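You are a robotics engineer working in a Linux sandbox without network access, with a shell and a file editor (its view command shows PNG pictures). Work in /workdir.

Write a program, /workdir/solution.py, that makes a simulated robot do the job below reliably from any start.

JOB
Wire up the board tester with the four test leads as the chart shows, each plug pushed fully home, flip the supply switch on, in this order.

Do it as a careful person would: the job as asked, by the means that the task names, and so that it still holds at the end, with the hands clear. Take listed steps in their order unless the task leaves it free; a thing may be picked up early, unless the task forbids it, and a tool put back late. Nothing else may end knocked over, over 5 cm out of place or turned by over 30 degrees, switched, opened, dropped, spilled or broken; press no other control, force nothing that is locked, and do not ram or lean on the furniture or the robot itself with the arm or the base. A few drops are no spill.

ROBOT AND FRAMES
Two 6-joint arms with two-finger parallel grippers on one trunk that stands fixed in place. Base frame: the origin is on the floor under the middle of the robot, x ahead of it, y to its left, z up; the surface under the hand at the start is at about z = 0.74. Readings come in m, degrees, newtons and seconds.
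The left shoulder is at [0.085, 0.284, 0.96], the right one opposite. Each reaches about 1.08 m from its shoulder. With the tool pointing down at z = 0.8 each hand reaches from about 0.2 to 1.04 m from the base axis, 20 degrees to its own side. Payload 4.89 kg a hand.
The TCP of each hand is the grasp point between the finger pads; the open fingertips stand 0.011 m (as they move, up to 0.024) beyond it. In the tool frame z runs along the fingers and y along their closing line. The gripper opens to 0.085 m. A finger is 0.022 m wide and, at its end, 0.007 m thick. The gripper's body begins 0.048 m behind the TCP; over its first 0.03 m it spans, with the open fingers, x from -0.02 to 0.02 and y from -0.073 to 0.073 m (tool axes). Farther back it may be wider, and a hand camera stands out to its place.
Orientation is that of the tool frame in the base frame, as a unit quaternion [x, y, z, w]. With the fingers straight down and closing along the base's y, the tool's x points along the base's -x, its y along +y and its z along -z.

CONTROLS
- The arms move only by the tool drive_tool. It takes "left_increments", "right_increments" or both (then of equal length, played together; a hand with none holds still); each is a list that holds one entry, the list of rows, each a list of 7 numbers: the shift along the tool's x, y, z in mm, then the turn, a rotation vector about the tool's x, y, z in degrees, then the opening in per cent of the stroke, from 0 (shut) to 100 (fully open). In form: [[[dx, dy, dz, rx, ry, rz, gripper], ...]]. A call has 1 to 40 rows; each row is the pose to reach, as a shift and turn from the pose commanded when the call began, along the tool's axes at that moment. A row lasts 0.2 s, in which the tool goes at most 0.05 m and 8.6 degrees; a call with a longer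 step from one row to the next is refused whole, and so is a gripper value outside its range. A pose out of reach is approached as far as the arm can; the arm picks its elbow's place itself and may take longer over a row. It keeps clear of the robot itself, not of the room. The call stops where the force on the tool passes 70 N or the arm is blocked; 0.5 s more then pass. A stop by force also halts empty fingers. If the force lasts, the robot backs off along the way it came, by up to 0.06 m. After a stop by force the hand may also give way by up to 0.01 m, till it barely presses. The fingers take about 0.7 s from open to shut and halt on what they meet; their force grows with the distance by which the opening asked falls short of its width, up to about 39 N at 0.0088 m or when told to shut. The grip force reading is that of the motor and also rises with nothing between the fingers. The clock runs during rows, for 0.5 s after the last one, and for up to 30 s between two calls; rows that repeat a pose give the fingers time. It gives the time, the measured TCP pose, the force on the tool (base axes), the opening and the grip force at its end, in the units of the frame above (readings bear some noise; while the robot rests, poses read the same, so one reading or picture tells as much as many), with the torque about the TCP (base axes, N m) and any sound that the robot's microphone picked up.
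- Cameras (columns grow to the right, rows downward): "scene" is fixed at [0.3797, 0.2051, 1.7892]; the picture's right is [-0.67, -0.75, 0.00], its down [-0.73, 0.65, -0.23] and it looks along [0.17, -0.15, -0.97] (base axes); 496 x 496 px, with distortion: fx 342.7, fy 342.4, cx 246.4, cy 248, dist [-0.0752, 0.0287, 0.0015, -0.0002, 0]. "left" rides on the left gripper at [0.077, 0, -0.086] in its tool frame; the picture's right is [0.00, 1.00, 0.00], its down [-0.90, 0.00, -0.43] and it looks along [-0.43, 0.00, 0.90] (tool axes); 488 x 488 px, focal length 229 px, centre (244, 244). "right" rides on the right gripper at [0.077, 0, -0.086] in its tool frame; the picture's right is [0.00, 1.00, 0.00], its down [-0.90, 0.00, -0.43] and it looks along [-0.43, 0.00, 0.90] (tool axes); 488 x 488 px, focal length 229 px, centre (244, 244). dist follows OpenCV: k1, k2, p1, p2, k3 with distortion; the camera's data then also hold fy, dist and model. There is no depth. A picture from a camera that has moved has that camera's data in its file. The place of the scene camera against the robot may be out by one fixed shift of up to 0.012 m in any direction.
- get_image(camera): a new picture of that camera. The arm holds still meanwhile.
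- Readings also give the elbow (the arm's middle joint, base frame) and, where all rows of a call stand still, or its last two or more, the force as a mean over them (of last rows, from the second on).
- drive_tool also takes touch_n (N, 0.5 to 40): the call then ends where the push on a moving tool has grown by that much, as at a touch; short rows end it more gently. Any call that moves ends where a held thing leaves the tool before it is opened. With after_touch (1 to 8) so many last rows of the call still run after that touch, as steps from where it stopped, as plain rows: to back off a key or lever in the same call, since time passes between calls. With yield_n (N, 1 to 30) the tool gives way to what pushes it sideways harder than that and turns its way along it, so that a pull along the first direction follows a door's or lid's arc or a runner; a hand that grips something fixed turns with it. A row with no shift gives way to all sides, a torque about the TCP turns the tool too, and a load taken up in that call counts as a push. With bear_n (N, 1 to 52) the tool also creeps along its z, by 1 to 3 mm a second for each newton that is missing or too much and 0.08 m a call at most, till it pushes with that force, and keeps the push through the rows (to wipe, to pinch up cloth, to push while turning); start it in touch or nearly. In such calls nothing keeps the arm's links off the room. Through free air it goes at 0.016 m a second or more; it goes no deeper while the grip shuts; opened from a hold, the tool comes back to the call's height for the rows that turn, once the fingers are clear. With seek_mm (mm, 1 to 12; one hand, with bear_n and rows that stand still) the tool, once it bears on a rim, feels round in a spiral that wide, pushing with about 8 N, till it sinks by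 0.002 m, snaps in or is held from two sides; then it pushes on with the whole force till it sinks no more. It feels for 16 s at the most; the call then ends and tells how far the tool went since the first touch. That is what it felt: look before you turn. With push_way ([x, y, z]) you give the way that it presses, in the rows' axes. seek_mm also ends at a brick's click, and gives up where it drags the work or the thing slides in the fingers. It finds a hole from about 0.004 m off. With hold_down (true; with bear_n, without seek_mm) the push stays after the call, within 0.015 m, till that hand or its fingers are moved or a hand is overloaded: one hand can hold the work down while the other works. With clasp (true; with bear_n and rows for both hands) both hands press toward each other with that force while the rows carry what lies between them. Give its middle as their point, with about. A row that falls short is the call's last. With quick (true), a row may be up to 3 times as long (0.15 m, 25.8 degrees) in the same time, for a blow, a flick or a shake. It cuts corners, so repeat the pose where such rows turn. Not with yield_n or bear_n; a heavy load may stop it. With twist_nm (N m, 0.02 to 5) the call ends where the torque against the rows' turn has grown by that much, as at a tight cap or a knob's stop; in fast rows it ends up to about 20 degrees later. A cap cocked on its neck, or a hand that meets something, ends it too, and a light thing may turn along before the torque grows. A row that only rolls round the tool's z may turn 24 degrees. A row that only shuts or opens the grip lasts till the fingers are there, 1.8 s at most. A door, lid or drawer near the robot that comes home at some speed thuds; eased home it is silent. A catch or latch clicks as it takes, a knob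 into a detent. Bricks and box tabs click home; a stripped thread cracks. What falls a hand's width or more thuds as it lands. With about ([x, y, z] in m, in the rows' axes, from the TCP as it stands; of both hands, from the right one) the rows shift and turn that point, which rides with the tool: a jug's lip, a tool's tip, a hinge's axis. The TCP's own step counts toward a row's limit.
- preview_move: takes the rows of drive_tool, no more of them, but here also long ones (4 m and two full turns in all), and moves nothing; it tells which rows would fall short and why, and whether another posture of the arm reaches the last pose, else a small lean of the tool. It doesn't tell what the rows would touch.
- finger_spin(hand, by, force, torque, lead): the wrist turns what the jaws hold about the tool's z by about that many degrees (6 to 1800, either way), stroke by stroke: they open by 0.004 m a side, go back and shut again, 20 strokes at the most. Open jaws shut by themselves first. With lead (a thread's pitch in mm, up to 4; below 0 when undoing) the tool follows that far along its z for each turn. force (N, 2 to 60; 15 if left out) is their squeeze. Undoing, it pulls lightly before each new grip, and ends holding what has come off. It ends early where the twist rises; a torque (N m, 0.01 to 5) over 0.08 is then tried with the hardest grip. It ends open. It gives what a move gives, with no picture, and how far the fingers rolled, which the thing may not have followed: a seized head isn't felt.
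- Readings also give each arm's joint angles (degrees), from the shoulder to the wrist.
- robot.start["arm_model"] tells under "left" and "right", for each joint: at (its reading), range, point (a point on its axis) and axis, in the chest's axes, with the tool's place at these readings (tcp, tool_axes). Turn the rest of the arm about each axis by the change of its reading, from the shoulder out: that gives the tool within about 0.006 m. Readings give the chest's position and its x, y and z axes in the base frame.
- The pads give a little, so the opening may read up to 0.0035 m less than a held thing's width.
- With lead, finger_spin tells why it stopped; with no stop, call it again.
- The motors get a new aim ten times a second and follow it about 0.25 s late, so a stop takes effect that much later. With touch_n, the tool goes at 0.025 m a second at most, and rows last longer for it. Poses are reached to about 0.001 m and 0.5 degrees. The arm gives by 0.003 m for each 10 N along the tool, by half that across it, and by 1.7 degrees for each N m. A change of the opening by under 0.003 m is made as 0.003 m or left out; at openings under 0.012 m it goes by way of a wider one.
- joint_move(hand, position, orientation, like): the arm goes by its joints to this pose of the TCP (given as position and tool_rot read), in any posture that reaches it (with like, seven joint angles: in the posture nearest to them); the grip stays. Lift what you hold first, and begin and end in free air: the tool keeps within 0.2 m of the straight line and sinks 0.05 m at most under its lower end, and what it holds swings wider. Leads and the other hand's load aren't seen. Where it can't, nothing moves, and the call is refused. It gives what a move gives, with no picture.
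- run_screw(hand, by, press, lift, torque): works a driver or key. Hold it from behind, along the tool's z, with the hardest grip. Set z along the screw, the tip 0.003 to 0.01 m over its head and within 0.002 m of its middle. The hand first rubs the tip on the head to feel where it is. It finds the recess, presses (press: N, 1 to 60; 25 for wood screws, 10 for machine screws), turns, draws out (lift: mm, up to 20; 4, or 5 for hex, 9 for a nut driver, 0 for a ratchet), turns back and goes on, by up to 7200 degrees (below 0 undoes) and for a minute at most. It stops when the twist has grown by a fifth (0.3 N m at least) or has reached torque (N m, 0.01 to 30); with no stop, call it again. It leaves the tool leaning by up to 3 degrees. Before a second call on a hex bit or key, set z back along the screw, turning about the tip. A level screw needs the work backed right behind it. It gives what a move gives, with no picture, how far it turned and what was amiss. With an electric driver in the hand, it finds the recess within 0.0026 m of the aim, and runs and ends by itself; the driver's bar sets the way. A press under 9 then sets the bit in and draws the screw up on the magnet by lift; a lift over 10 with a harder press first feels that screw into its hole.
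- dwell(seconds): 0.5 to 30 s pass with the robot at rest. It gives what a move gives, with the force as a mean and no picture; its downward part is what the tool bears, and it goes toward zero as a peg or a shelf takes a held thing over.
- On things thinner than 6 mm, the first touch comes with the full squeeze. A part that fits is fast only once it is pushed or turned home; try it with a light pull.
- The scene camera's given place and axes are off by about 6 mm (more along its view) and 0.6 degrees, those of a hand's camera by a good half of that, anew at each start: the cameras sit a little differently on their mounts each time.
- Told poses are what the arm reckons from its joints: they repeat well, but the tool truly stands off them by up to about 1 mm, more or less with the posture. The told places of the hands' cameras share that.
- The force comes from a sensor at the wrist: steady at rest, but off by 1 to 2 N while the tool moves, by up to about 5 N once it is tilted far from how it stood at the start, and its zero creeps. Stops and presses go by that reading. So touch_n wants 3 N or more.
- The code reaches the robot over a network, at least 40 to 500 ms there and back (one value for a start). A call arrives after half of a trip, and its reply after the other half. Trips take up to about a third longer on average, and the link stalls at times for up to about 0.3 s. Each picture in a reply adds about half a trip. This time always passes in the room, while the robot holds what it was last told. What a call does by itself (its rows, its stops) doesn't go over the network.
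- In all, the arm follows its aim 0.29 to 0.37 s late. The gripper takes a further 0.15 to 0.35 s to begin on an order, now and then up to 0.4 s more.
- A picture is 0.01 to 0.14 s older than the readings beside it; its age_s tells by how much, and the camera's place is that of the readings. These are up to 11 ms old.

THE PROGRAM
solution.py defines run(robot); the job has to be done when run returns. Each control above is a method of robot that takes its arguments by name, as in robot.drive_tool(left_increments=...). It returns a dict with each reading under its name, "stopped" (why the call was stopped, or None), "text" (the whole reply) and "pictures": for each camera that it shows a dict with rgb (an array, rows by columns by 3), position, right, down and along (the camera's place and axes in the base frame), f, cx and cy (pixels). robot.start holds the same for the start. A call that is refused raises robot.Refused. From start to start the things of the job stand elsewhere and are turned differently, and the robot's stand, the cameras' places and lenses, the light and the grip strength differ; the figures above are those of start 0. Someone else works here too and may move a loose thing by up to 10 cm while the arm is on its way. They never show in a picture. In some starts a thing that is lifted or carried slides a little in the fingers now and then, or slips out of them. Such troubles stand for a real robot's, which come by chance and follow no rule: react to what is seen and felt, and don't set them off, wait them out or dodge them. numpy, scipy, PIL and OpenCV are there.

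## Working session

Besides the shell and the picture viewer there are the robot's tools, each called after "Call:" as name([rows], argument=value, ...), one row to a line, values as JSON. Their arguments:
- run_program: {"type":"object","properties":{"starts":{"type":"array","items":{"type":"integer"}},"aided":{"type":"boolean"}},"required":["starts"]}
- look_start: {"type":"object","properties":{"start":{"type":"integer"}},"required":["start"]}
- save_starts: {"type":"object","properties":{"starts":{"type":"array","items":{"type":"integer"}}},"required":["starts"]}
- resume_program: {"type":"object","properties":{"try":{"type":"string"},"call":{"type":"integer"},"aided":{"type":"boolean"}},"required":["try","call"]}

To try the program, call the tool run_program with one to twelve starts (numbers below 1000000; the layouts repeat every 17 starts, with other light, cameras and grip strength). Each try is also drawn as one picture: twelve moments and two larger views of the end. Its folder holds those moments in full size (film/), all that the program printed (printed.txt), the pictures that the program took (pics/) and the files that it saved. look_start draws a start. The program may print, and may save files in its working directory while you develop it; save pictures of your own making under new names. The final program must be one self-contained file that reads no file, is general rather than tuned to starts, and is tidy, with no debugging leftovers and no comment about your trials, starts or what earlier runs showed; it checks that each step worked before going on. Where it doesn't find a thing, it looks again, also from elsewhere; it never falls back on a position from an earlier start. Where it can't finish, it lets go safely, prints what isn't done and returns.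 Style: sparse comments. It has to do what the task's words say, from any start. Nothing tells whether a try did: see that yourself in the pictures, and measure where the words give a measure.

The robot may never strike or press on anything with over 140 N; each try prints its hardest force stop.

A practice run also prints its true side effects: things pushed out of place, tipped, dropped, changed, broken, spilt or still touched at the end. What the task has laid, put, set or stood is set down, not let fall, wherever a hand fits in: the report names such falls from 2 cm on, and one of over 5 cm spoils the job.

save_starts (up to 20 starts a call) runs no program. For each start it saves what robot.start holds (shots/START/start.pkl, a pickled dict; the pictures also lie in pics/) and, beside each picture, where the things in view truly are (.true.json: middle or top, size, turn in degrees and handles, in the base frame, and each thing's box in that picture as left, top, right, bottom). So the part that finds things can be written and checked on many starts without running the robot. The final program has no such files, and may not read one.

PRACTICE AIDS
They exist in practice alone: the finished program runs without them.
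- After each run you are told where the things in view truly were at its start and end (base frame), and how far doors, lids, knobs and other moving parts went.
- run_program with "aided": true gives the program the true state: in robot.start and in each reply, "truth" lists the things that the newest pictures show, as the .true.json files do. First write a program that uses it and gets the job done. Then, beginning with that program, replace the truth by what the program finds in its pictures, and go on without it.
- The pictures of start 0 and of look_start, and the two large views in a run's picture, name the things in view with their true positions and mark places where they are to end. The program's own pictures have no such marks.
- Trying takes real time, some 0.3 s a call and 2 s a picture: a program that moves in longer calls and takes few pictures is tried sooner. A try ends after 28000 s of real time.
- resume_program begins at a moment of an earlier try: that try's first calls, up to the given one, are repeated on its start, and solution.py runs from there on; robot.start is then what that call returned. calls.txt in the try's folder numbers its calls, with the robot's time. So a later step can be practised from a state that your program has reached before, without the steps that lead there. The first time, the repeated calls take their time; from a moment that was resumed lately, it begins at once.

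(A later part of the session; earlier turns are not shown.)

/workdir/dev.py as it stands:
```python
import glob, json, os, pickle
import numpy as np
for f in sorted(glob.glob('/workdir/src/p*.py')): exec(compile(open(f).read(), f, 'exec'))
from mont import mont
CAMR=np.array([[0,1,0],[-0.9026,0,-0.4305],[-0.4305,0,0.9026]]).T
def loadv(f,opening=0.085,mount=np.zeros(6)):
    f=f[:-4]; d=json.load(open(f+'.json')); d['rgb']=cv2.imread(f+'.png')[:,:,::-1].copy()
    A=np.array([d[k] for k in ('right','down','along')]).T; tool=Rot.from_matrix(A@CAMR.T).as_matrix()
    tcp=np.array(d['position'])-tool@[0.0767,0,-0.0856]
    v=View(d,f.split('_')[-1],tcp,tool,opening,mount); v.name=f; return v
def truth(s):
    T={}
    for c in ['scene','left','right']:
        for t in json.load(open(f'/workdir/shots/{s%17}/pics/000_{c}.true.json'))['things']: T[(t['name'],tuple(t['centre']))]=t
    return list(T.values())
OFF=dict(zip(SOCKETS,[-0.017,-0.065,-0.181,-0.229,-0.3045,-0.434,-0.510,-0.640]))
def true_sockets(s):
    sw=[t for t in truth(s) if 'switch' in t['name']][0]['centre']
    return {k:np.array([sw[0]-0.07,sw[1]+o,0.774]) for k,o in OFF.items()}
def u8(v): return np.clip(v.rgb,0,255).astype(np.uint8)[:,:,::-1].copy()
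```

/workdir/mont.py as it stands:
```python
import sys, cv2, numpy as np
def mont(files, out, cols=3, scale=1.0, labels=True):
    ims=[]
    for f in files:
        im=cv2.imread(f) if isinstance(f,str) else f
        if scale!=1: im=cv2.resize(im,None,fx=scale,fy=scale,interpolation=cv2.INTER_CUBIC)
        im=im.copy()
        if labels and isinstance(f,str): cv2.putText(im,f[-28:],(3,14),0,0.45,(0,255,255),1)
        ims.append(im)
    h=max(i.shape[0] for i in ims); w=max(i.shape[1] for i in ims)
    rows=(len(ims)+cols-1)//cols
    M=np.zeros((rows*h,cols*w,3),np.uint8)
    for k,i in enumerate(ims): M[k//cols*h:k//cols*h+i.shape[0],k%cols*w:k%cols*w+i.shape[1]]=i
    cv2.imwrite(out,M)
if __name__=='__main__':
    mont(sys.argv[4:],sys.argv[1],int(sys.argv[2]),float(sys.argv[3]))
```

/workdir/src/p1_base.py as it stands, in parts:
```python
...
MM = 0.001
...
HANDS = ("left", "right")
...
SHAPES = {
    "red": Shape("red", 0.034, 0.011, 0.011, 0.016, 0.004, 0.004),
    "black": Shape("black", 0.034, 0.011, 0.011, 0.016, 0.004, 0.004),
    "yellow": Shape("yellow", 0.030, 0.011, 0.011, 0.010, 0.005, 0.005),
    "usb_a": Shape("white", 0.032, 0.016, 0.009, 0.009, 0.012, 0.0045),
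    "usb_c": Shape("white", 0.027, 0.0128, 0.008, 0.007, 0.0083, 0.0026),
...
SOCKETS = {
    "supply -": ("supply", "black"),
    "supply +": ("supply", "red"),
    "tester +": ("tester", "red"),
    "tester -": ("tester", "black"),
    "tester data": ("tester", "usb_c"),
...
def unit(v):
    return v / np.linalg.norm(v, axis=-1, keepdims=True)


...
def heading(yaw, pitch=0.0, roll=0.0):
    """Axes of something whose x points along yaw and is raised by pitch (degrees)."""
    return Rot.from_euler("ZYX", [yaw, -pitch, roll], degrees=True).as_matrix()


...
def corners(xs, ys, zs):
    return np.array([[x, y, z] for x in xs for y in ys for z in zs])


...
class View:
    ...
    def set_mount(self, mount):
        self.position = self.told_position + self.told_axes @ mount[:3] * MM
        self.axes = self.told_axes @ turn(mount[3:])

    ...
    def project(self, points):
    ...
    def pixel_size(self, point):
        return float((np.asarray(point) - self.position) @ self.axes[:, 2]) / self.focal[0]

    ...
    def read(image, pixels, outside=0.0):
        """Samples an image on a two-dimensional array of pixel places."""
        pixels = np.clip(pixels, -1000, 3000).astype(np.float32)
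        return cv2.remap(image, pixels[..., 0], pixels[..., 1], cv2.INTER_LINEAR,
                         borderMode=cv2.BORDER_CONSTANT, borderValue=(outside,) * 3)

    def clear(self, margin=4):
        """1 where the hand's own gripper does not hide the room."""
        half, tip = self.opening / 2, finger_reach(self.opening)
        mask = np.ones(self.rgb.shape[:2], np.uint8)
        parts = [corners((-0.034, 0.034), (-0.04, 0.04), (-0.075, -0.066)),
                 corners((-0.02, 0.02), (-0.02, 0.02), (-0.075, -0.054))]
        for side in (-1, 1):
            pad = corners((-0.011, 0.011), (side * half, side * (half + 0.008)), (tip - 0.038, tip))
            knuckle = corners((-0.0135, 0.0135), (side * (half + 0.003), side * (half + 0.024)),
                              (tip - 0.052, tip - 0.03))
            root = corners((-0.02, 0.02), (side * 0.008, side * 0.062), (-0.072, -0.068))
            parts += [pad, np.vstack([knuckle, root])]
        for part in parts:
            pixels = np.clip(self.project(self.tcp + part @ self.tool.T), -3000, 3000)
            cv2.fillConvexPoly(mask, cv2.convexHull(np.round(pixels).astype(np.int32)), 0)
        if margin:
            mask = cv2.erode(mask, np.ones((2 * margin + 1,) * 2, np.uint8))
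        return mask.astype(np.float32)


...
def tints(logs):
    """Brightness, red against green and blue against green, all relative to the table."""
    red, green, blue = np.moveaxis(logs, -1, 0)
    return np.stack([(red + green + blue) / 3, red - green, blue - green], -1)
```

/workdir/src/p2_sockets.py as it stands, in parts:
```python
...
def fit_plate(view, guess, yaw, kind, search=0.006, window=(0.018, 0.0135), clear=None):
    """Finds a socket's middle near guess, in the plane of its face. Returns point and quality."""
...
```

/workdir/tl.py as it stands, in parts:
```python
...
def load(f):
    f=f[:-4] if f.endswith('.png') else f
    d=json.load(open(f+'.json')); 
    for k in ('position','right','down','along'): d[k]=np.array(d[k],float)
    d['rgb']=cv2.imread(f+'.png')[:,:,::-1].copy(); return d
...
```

View /workdir/v/a.png

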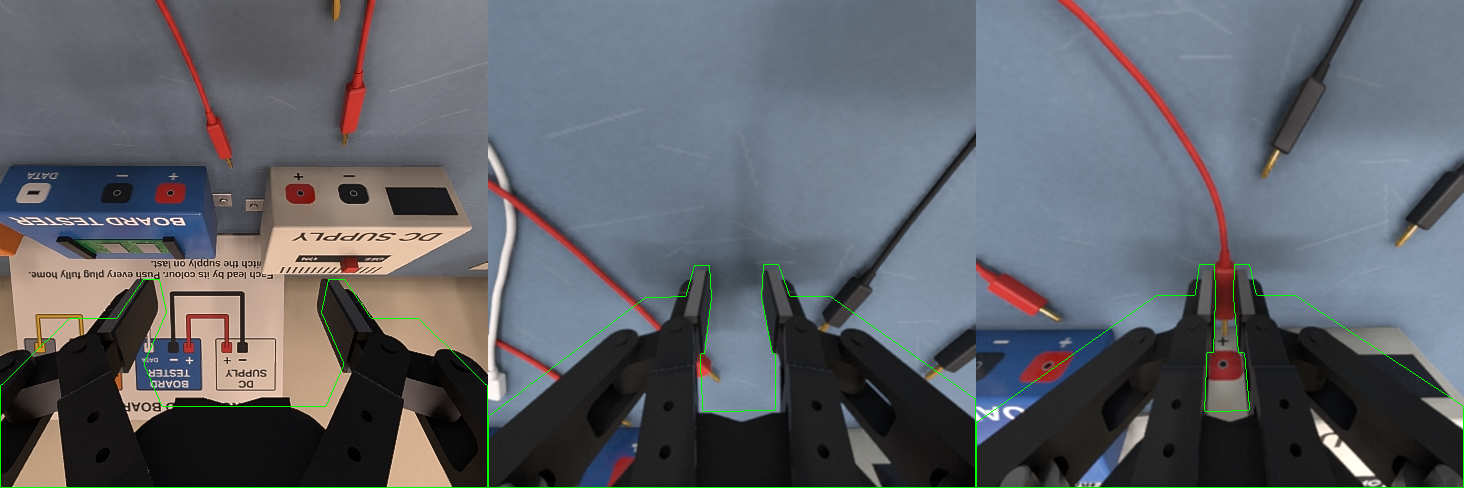

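```bash
cd /workdir; python3 - <<'E'
s=open('src/p1_base.py').read()
s=s.replace("""            knuckle = corners((-0.0135, 0.0135), (side * (half + 0.003), side * (half + 0.024)),
                              (tip - 0.052, tip - 0.03))
            root = corners((-0.02, 0.02), (side * 0.008, side * 0.062), (-0.072, -0.068))
            parts += [pad, np.vstack([knuckle, root])]""","""            back = corners((-0.0075, 0.0075), (side * half, side * (half + 0.014)), (tip - 0.04, tip - 0.012))
            knuckle = corners((-0.0135, 0.0135), (side * (half + 0.003), side * (half + 0.029)),
                              (tip - 0.056, tip - 0.039))
            root = corners((-0.02, 0.02), (side * 0.008, side * 0.06), (-0.072, -0.068))
            parts += [pad, back, np.vstack([knuckle, root])]""")
open('src/p1_base.py','w').write(s)
E
cat >> src/p2_sockets.py <<'E'


PLATE_TINTS = {"red": (-0.6, 1.15, -0.08), "black": (-1.15, 0.0, 0.02), "white": (0.26, 0.12, -0.1),
               "yellow": (-0.36, 0.35, -1.15)}
FACE_TINTS = {"supply": (0.1, 0.13, -0.16), "tester": (-0.54, -0.32, 0.33), "reader": (-0.42, 0.62, -0.71),
              "block": (-0.49, 0.08, -0.06)}


def tint_miss(seen, known):
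    """Squared distance between colours; saturated ones may be paler or deeper."""
    known = np.asarray(known, np.float32)
    spread = np.array([0.3, 0.07 + 0.25 * abs(known[1]), 0.07 + 0.25 * abs(known[2])], np.float32)
    return (((seen - known) / spread) ** 2).sum(axis=-1)


def spot_sockets(view, height):
    """Scans upright planes for plates on their devices' faces. Returns candidates by socket."""
    step, columns = 0.002, 600
    depths = view.position[0] + np.arange(0.08, 0.62, 0.005)
    ys = view.position[1] + (np.arange(columns) - columns / 2) * step
    zs = height + np.arange(-7, 8) * step
    grid = np.stack(np.meshgrid(depths, zs, ys, indexing="ij"), -1)
    pixels = view.project(grid).reshape(-1, columns, 2)
    colours = tints(view.read(view.logs, pixels)).reshape(*grid.shape)
    clear = view.clear()
    seen = view.read(clear, pixels).reshape(grid.shape[:3]).min(axis=1) > 0.99

    def patch(dy, dz):
        return np.roll(colours[:, 6 + dz:9 + dz].mean(axis=1), dy, axis=1)

    plate = [patch(dy, dz) for dy, dz in ((-5, 0), (5, 0), (-3, 3), (3, 3), (-3, -3), (3, -3))]
    face = [patch(dy, dz) for dy in (-9, 9) for dz in (-3, 3)] + [colours[:, 14]]
    found = {}
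    for name, (device, kind) in SOCKETS.items():
        miss = np.mean([tint_miss(p, PLATE_TINTS[SHAPES[kind].colour]) for p in plate], axis=0)
        miss += np.mean([tint_miss(p, FACE_TINTS[device]) for p in face], axis=0)
        miss[~(seen & np.roll(seen, 9, axis=1) & np.roll(seen, -9, axis=1))] = np.inf
        found[name] = []
        for _ in range(3):
            i, j = np.unravel_index(np.argmin(miss), miss.shape)
            if miss[i, j] > 14:
                break
            point, quality = fit_plate(view, np.array([depths[i], ys[j], height]), 0.0, kind, clear=clear)
            if quality > 0.75:
                found[name].append((point, miss[i, j]))
            miss[max(i - 5, 0):i + 6, max(j - 10, 0):j + 11] = np.inf
    return found


def pick_row(candidates):
    """Chooses one candidate a socket so that they stand in a line, in the chart's order."""
    flat = [(i, p, miss) for i, name in enumerate(SOCKETS) for p, miss in candidates.get(name, ())]
    best, best_score = {}, 0.0
    for i, a, _ in flat:
        for j, b, _ in flat:
            span = (a - b)[:2]
            if j <= i or not 0.03 * (j - i) < np.linalg.norm(span) < 0.16 * (j - i) or span[1] < 2 * abs(span[0]):
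                continue
            along = unit(span)
            chosen = {}
            for k, p, miss in flat:
                run, off = (a - p)[:2] @ along, (a - p)[:2] @ [along[1], -along[0]]
                in_order = abs(run) < 0.02 if k == i else 0.025 < run / (k - i) < 0.17
                score = 1 - miss / 40 - abs(off) / 0.05
                if abs(off) < 0.018 and in_order and score > chosen.get(k, (None, 0))[1]:
                    chosen[k] = (p, score)
            total = sum(score for _, score in chosen.values())
            if total > best_score:
                best, best_score = chosen, total
    names = list(SOCKETS)
    return {names[k]: best[k][0] for k in sorted(best)}


def row_yaw(points):
    """The direction in which plugs go into the row of sockets, in degrees."""
    points = np.array(list(points))
    return float(-np.degrees(np.arctan(np.polyfit(points[:, 1], points[:, 0], 1)[0])))


def sight_sockets(view, places, yaw, search):
    clear, sightings = view.clear(), []
    for name, place in places.items():
        point, quality = fit_plate(view, place, yaw, SOCKETS[name][1], search, clear=clear)
        if quality > 0.85:
            sightings.append((view, name, view.project(point)))
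    return sightings


def adjust(sightings, places, mounts):
    """Solves for the sockets' places and for how each camera truly sits on its hand."""
    names = list(places)
    start = np.array([places[name] for name in names])
    groups = {}
    for view, name, pixel in sightings:
        groups.setdefault(view, []).append((names.index(name), pixel))
    groups = [(view, [i for i, _ in seen], np.array([p for _, p in seen])) for view, seen in groups.items()]

    def misfit(x):
        points = start + x[12:].reshape(-1, 3) * MM
        out = []
        for view, which, pixels in groups:
            view.set_mount(x[:6] if view.hand == "left" else x[6:12])
            out.append(((view.project(points[which]) - pixels) / 0.2).ravel())
        line = np.polyval(np.polyfit(points[:, 1], points[:, 0], 1), points[:, 1])
        out += [x[:12] / np.tile([2.5, 2.5, 2.5, 0.3, 0.3, 0.3], 2), x[12:] / 20,
                (points[:, 2] - points[:, 2].mean()) / (0.5 * MM), (points[:, 0] - line) / (0.6 * MM)]
        return np.concatenate(out)

    x = np.concatenate([mounts["left"], mounts["right"], np.zeros(start.size)])
    x = least_squares(misfit, x, loss="soft_l1", f_scale=2.0, max_nfev=25).x
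    error = 0.2 * np.sqrt(np.mean(misfit(x)[:2 * len(sightings)] ** 2))
    return dict(zip(names, start + x[12:].reshape(-1, 3) * MM)), {"left": x[:6], "right": x[6:12]}, error
E
cat > t_sock.py <<'E'
from dev import *
import time
np.set_printoptions(linewidth=200,suppress=True)
def calib(s,d,use=None,verbose=True):
    S=true_sockets(s); V=[loadv(f) for f in sorted(glob.glob(d+'/pics/*t.png'))[2:]]
    t0=time.time(); C={}
    for v in V[:2]:
        for k,l in spot_sockets(v,0.774).items(): C.setdefault(k,[]).extend(l)
    row=pick_row(C); t1=time.time()
    if verbose: print(s,[(len(l),round(float(min(m for _,m in l)),1)) for l in C.values()],len(row),round(row_yaw(row.values()),1), max(np.linalg.norm(row[k]-S[k]) for k in row).round(3))
    U=[V[i] for i in use] if use else V[:12]
    si=[x for v in U for x in sight_sockets(v,row,0,0.014)]; t2=time.time()
    P,M,e=adjust(si,row,{h:np.zeros(6) for h in HANDS})
    if verbose:
        print('  ',len(si),round(e,2),M['left'].round(1),M['right'].round(1),round(row_yaw(P.values()),2),np.round([t1-t0,t2-t1,time.time()-t2],1))
        print('  ',(np.array([P[k]-S[k] for k in P]).T*1000).round(1).tolist())
    return P,M
if __name__=='__main__':
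    R={}
    for s in [1,2,3,6,11,14]:
        R[s]=calib(s,f'runs/005_start{s}'); calib(s,f'runs/005_start{s}',[0,1,2,3,4,5,8,9])
    pickle.dump(R,open('cal005.pkl','wb'))
E
python3 t_sock.py
```

```text
Traceback (most recent call last):
  File "/workdir/t_sock.py", line 21, in <module>
    R[s]=calib(s,f'runs/005_start{s}'); calib(s,f'runs/005_start{s}',[0,1,2,3,4,5,8,9])
         ~~~~~^^^^^^^^^^^^^^^^^^^^^^^^
  File "/workdir/t_sock.py", line 10, in calib
    if verbose: print(s,[(len(l),round(float(min(m for _,m in l)),1)) for l in C.values()],len(row),round(row_yaw(row.values()),1), max(np.linalg.norm(row[k]-S[k]) for k in row).round(3))
                                             ~~~^^^^^^^^^^^^^^^^
ValueError: min() iterable argument is empty
```

```bash
cd /workdir; sed -i 's/min(m for _,m in l)/min([m for _,m in l]+[99])/' t_sock.py; python3 t_sock.py
```

```text
Traceback (most recent call last):
  File "/workdir/t_sock.py", line 21, in <module>
    R[s]=calib(s,f'runs/005_start{s}'); calib(s,f'runs/005_start{s}',[0,1,2,3,4,5,8,9])
         ~~~~~^^^^^^^^^^^^^^^^^^^^^^^^
  File "/workdir/t_sock.py", line 10, in calib
    if verbose: print(s,[(len(l),round(float(min([m for _,m in l]+[99])),1)) for l in C.values()],len(row),round(row_yaw(row.values()),1), max(np.linalg.norm(row[k]-S[k]) for k in row).round(3))
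                                                                                                                 ~~~~~~~^^^^^^^^^^^^^^
  File "/workdir/src/p2_sockets.py", line 127, in row_yaw
    return float(-np.degrees(np.arctan(np.polyfit(points[:, 1], points[:, 0], 1)[0])))
                                                  ~~~~~~^^^^^^
IndexError: too many indices for array: array is 1-dimensional, but 2 were indexed
```

```bash
cd /workdir; sed -i 's/grid = np.stack(np.meshgrid(depths, zs, ys, indexing="ij"), -1)/grid = np.stack(np.meshgrid(depths, zs, ys, indexing="ij"), -1)[..., [0, 2, 1]]/' src/p2_sockets.py; python3 t_sock.py
```

```text
1 [(1, 1.1), (2, 0.5), (2, 1.3), (2, 6.6), (2, 0.3), (2, 1.0), (2, 0.5), (1, 0.6)] 8 -0.5 0.007
   54 0.16 [-0.9 -1.8  0.2  0.1 -0.2 -0.2] [ 4.4 -0.3 -3.6 -0.3  0.3  0.3] -0.14 [1.2 2.3 0.2]
   [[0.5, 0.4, 0.1, -0.0, -0.0, -0.6, -0.8, -0.9], [1.0, 0.9, -0.3, -0.3, -0.1, 0.2, 0.3, -1.3], [-0.8, -0.6, -0.4, -0.5, -0.7, -0.5, -0.5, -0.5]]
1 [(1, 1.1), (2, 0.5), (2, 1.3), (2, 6.6), (2, 0.3), (2, 1.0), (2, 0.5), (1, 0.6)] 8 -0.5 0.007
   40 0.14 [-0.9 -1.8  0.5  0.1 -0.2 -0.3] [ 4.  -0.1 -3.3 -0.3  0.3  0.3] -0.09 [1.7 1.5 0.2]
   [[0.3, 0.2, 0.0, 0.1, 0.2, -0.3, -0.5, -0.7], [0.6, 0.6, -0.3, -0.3, -0.1, 0.0, 0.2, -1.0], [-0.6, -0.3, -0.2, -0.4, -0.7, -0.4, -0.2, -0.1]]
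2 [(0, 99.0), (2, 0.6), (2, 1.7), (2, 1.8), (2, 0.4), (2, 0.5), (2, 0.2), (1, 0.4)] 7 0.5 0.006
   49 0.2 [ 0.5  2.1 -1.4  0.2 -0.3 -0. ] [ 0.7  0.9  1.7 -0.  -0.1  0.2] -0.1 [1.2 1.8 0.1]
   [[1.2, 0.8, 0.7, 0.8, 0.4, 0.3, 0.1], [-0.3, -0.7, -0.5, 0.2, -0.3, -0.7, -3.5], [0.2, 0.5, 0.4, 0.3, 0.4, 0.4, 0.6]]
2 [(0, 99.0), (2, 0.6), (2, 1.7), (2, 1.8), (2, 0.4), (2, 0.5), (2, 0.2), (1, 0.4)] 7 0.5 0.006
   36 0.18 [ 0.4  2.1 -1.7  0.2 -0.3 -0. ] [-0.1  1.   1.7 -0.  -0.   0.2] -0.07 [1.1 1.2 0.1]
   [[1.2, 0.8, 0.9, 0.9, 0.8, 0.7, 0.3], [-0.3, -0.8, -0.7, -0.1, -0.7, -1.2, -3.9], [0.2, 0.6, 0.3, 0.3, 0.3, 0.3, 0.8]]
3 [(1, 1.7), (2, 0.5), (3, 1.1), (2, 3.0), (2, 0.4), (1, 0.9), (1, 1.0), (1, 1.1)] 8 0.5 0.009
   50 0.13 [-2.6  3.8 -2.7  0.2 -0.2  0.4] [-0.7 -0.9  3.8 -0.2  0.   0.2] -0.06 [1.1 2.1 0.1]
   [[0.2, 0.2, -0.1, -0.1, 0.0, -0.4, -0.5, -0.4], [-0.9, -0.9, -1.3, -1.0, -0.2, 0.4, 0.6, -1.2], [-1.0, -0.9, -0.4, -0.3, -0.5, -0.1, 0.1, 0.2]]
3 [(1, 1.7), (2, 0.5), (3, 1.1), (2, 3.0), (2, 0.4), (1, 0.9), (1, 1.0), (1, 1.1)] 8 0.5 0.009
   37 0.11 [-2.9  3.8 -2.3  0.2 -0.2  0.4] [-1.1 -1.1  4.  -0.3  0.   0.3] -0.07 [1.2 1.5 0.1]
   [[0.2, 0.2, -0.1, -0.1, 0.2, -0.5, -0.6, -0.4], [-1.4, -1.3, -1.6, -1.3, -0.4, -0.0, 0.3, -1.4], [-1.1, -1.0, -0.4, -0.4, -0.6, -0.1, 0.0, 0.1]]
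6 [(2, 0.6), (2, 0.5), (2, 1.0), (2, 1.8), (2, 0.3), (2, 0.4), (1, 0.4), (1, 0.5)] 8 0.3 0.009
   46 0.09 [2.6 2.7 0.2 0.3 0.3 0. ] [-1.3  0.8 -3.4  0.2 -0.6  0.3] -0.0 [1.2 2.2 0.2]
   [[-0.0, -0.1, -0.4, -0.5, 0.1, -0.1, -0.2, -0.3], [-0.3, -0.3, -1.4, -1.4, -0.8, -0.3, -0.4, -2.4], [0.2, 0.2, 0.1, -0.0, -0.0, 0.0, 0.0, 0.1]]
6 [(2, 0.6), (2, 0.5), (2, 1.0), (2, 1.8), (2, 0.3), (2, 0.4), (1, 0.4), (1, 0.5)] 8 0.3 0.009
   34 0.07 [2.3 2.5 0.4 0.3 0.3 0. ] [-0.7  0.8 -3.4  0.2 -0.7  0.3] -0.02 [1.5 1.4 0.2]
   [[-0.1, -0.2, -0.5, -0.7, -0.2, -0.3, -0.4, -0.4], [-0.8, -0.7, -1.6, -1.5, -0.9, -0.1, -0.1, -2.2], [0.3, 0.2, 0.1, 0.1, 0.1, 0.2, 0.1, 0.1]]
11 [(2, 2.1), (2, 1.0), (2, 1.1), (2, 2.4), (2, 0.2), (1, 0.8), (1, 1.0), (1, 0.4)] 8 -0.0 0.003
   54 0.19 [ 0.4  1.9 -7.9  0.1 -0.1 -0. ] [ 0.2  1.2 -0.  -0.2  0.1  0. ] -0.08 [1.3 2.4 0.1]
   [[0.0, 0.1, -0.1, -0.1, 0.2, -0.8, -0.8, -0.5], [0.7, 0.7, 0.2, 0.2, 0.8, 1.2, 1.6, -0.2], [-0.1, -0.1, 0.2, 0.1, -0.2, 0.7, 0.7, 0.5]]
11 [(2, 2.1), (2, 1.0), (2, 1.1), (2, 2.4), (2, 0.2), (1, 0.8), (1, 1.0), (1, 0.4)] 8 -0.0 0.003
   40 0.17 [ 0.2  2.2 -7.9  0.1 -0.  -0.1] [-0.6  1.1  0.4 -0.2  0.1  0. ] -0.1 [1.2 1.4 0.2]
   [[0.3, 0.4, 0.2, 0.2, 0.6, -0.5, -0.6, -0.5], [0.7, 0.7, 0.0, 0.2, 0.6, 0.7, 1.2, -0.1], [-0.0, -0.0, 0.3, 0.3, -0.2, 0.8, 0.8, 0.8]]
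14 [(1, 1.0), (1, 0.3), (2, 1.6), (2, 1.3), (2, 0.5), (1, 1.5), (1, 0.2), (1, 1.0)] 8 0.1 0.005
   52 0.1 [ 1.6  0.4  0.6 -0.2  0.3  0.1] [-1.2  2.1 -0.1 -0.1  0.2  0.1] -0.04 [1.2 2.2 0.2]
   [[0.3, 0.2, 0.1, -0.0, -0.0, -0.0, -0.2, -0.1], [-0.1, -0.1, -1.0, -0.9, -0.4, -0.1, -0.2, -2.4], [-0.5, -0.4, -0.4, -0.4, -0.5, -0.5, -0.2, -0.0]]
14 [(1, 1.0), (1, 0.3), (2, 1.6), (2, 1.3), (2, 0.5), (1, 1.5), (1, 0.2), (1, 1.0)] 8 0.1 0.005
   36 0.06 [ 1.   0.4  1.1 -0.2  0.3  0.1] [-0.7  2.  -0.2 -0.1  0.1  0.2] -0.1 [1.2 1.4 0.1]
   [[0.6, 0.5, 0.1, -0.0, -0.0, -0.4, -0.5, -0.4], [-0.8, -0.8, -1.4, -1.2, -0.6, -0.2, -0.1, -2.4], [-0.3, -0.3, -0.1, -0.2, -0.4, -0.0, 0.0, 0.0]]
```

```bash
cd /workdir; cat >> dev.py <<'E'
def true_plugs(things):
    out=[]
    for t in things:
        if 'plug' not in t['name']: continue
        k=t['name'].split()[0]
        if k=='white': k='usb_a' if t['size'][2]>0.045 else 'usb_c'
        sh=SHAPES[k]; A=heading(t['yaw']+90); p=np.array(t['centre'])-A[:,0]*(sh.pin-0.008)/2
        if p[2]<0.7465: p[2]=0.74+sh.height/2
        out.append((k,p,A))
    return out
def views005(s):
    P,M=pickle.load(open('/workdir/cal005.pkl','rb'))[s]
    return [loadv(f,0.085,M[f.split('_')[-1][:-4]]) for f in sorted(glob.glob(f'/workdir/runs/005_start{s}/pics/*t.png'))[2:]]
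E
python3 - <<'E'
from dev import *
D={c:[] for c in ['red','black','white','yellow','table','near']}
for s in [1,2,3,6,11,14]:
    for v in views005(s)[2:]:
        T=tints(v.logs); cl=v.clear()>0
        w=(np.exp(-(T[...,1]**2+T[...,2]**2)/(2*0.05**2))*cl).astype(np.float32)
        bg=cv2.GaussianBlur(T*w[...,None],(0,0),20)/(cv2.GaussianBlur(w,(0,0),20)[...,None]+1e-3)
        T=T-bg
        for k,p,A in true_plugs(truth(s)):
            sh=SHAPES[k]; px=v.project(p+corners((-sh.length/2,sh.length/2),(-sh.width/2,sh.width/2),(-sh.height/2,sh.height/2))@A.T)
            if px.min()<10 or px.max()>478 or v.pixel_size(p)>0.0012: continue
            m=np.zeros((488,488),np.uint8); cv2.fillConvexPoly(m,cv2.convexHull(np.round(px).astype(np.int32)),1)
            D[sh.colour].append(T[(cv2.erode(m,np.ones((5,5)))>0)&cl])
            D['near'].append(T[(cv2.dilate(m,np.ones((13,13)))>0)&(cv2.dilate(m,np.ones((7,7)))==0)&cl])
im=np.full((500,1400,3),128,np.uint8)
for c,col in [('near',(255,150,0)),('red',(0,0,255)),('black',(0,0,0)),('white',(255,255,255)),('yellow',(0,255,255))]:
    d=np.concatenate(D[c]); print(c,len(d),np.percentile(d,[2,10,50,90,98],axis=0).T.round(2).tolist())
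    d=d[np.random.permutation(len(d))[:6000]]
    for l,a,b in d:
        cv2.circle(im,(int(450+l*250),int(400-(a-b)*500)),0,col,-1); cv2.circle(im,(int(900+a*250),int(60-b*250)),0,col,-1)
for l in np.arange(-1.5,1,0.5): cv2.line(im,(int(450+l*250),0),(int(450+l*250),499),(90,90,90))
for a in np.arange(-.1,.7,0.1): cv2.line(im,(0,int(400-a*500)),(699,int(400-a*500)),(90,90,90))
cv2.imwrite('v/a.png',im)
E
```

```text
near 93159 [[-0.52, -0.22, -0.05, 0.03, 0.15], [-0.02, -0.01, 0.0, 0.08, 0.35], [-0.42, -0.04, -0.0, 0.01, 0.02]]
red 23646 [[-0.89, -0.65, -0.22, -0.04, 0.01], [0.63, 0.86, 1.09, 1.21, 1.29], [-0.24, -0.22, -0.18, -0.12, -0.04]]
black 20953 [[-1.42, -1.26, -0.48, -0.3, -0.22], [0.01, 0.06, 0.13, 0.16, 0.17], [-0.14, -0.12, -0.1, -0.03, 0.01]]
white 24858 [[-0.22, 0.07, 0.59, 0.65, 0.69], [0.11, 0.13, 0.14, 0.15, 0.16], [-0.16, -0.15, -0.13, -0.11, -0.1]]
yellow 17026 [[-0.5, -0.22, 0.07, 0.22, 0.26], [0.22, 0.32, 0.35, 0.37, 0.39], [-1.63, -1.46, -1.23, -0.82, -0.62]]
```

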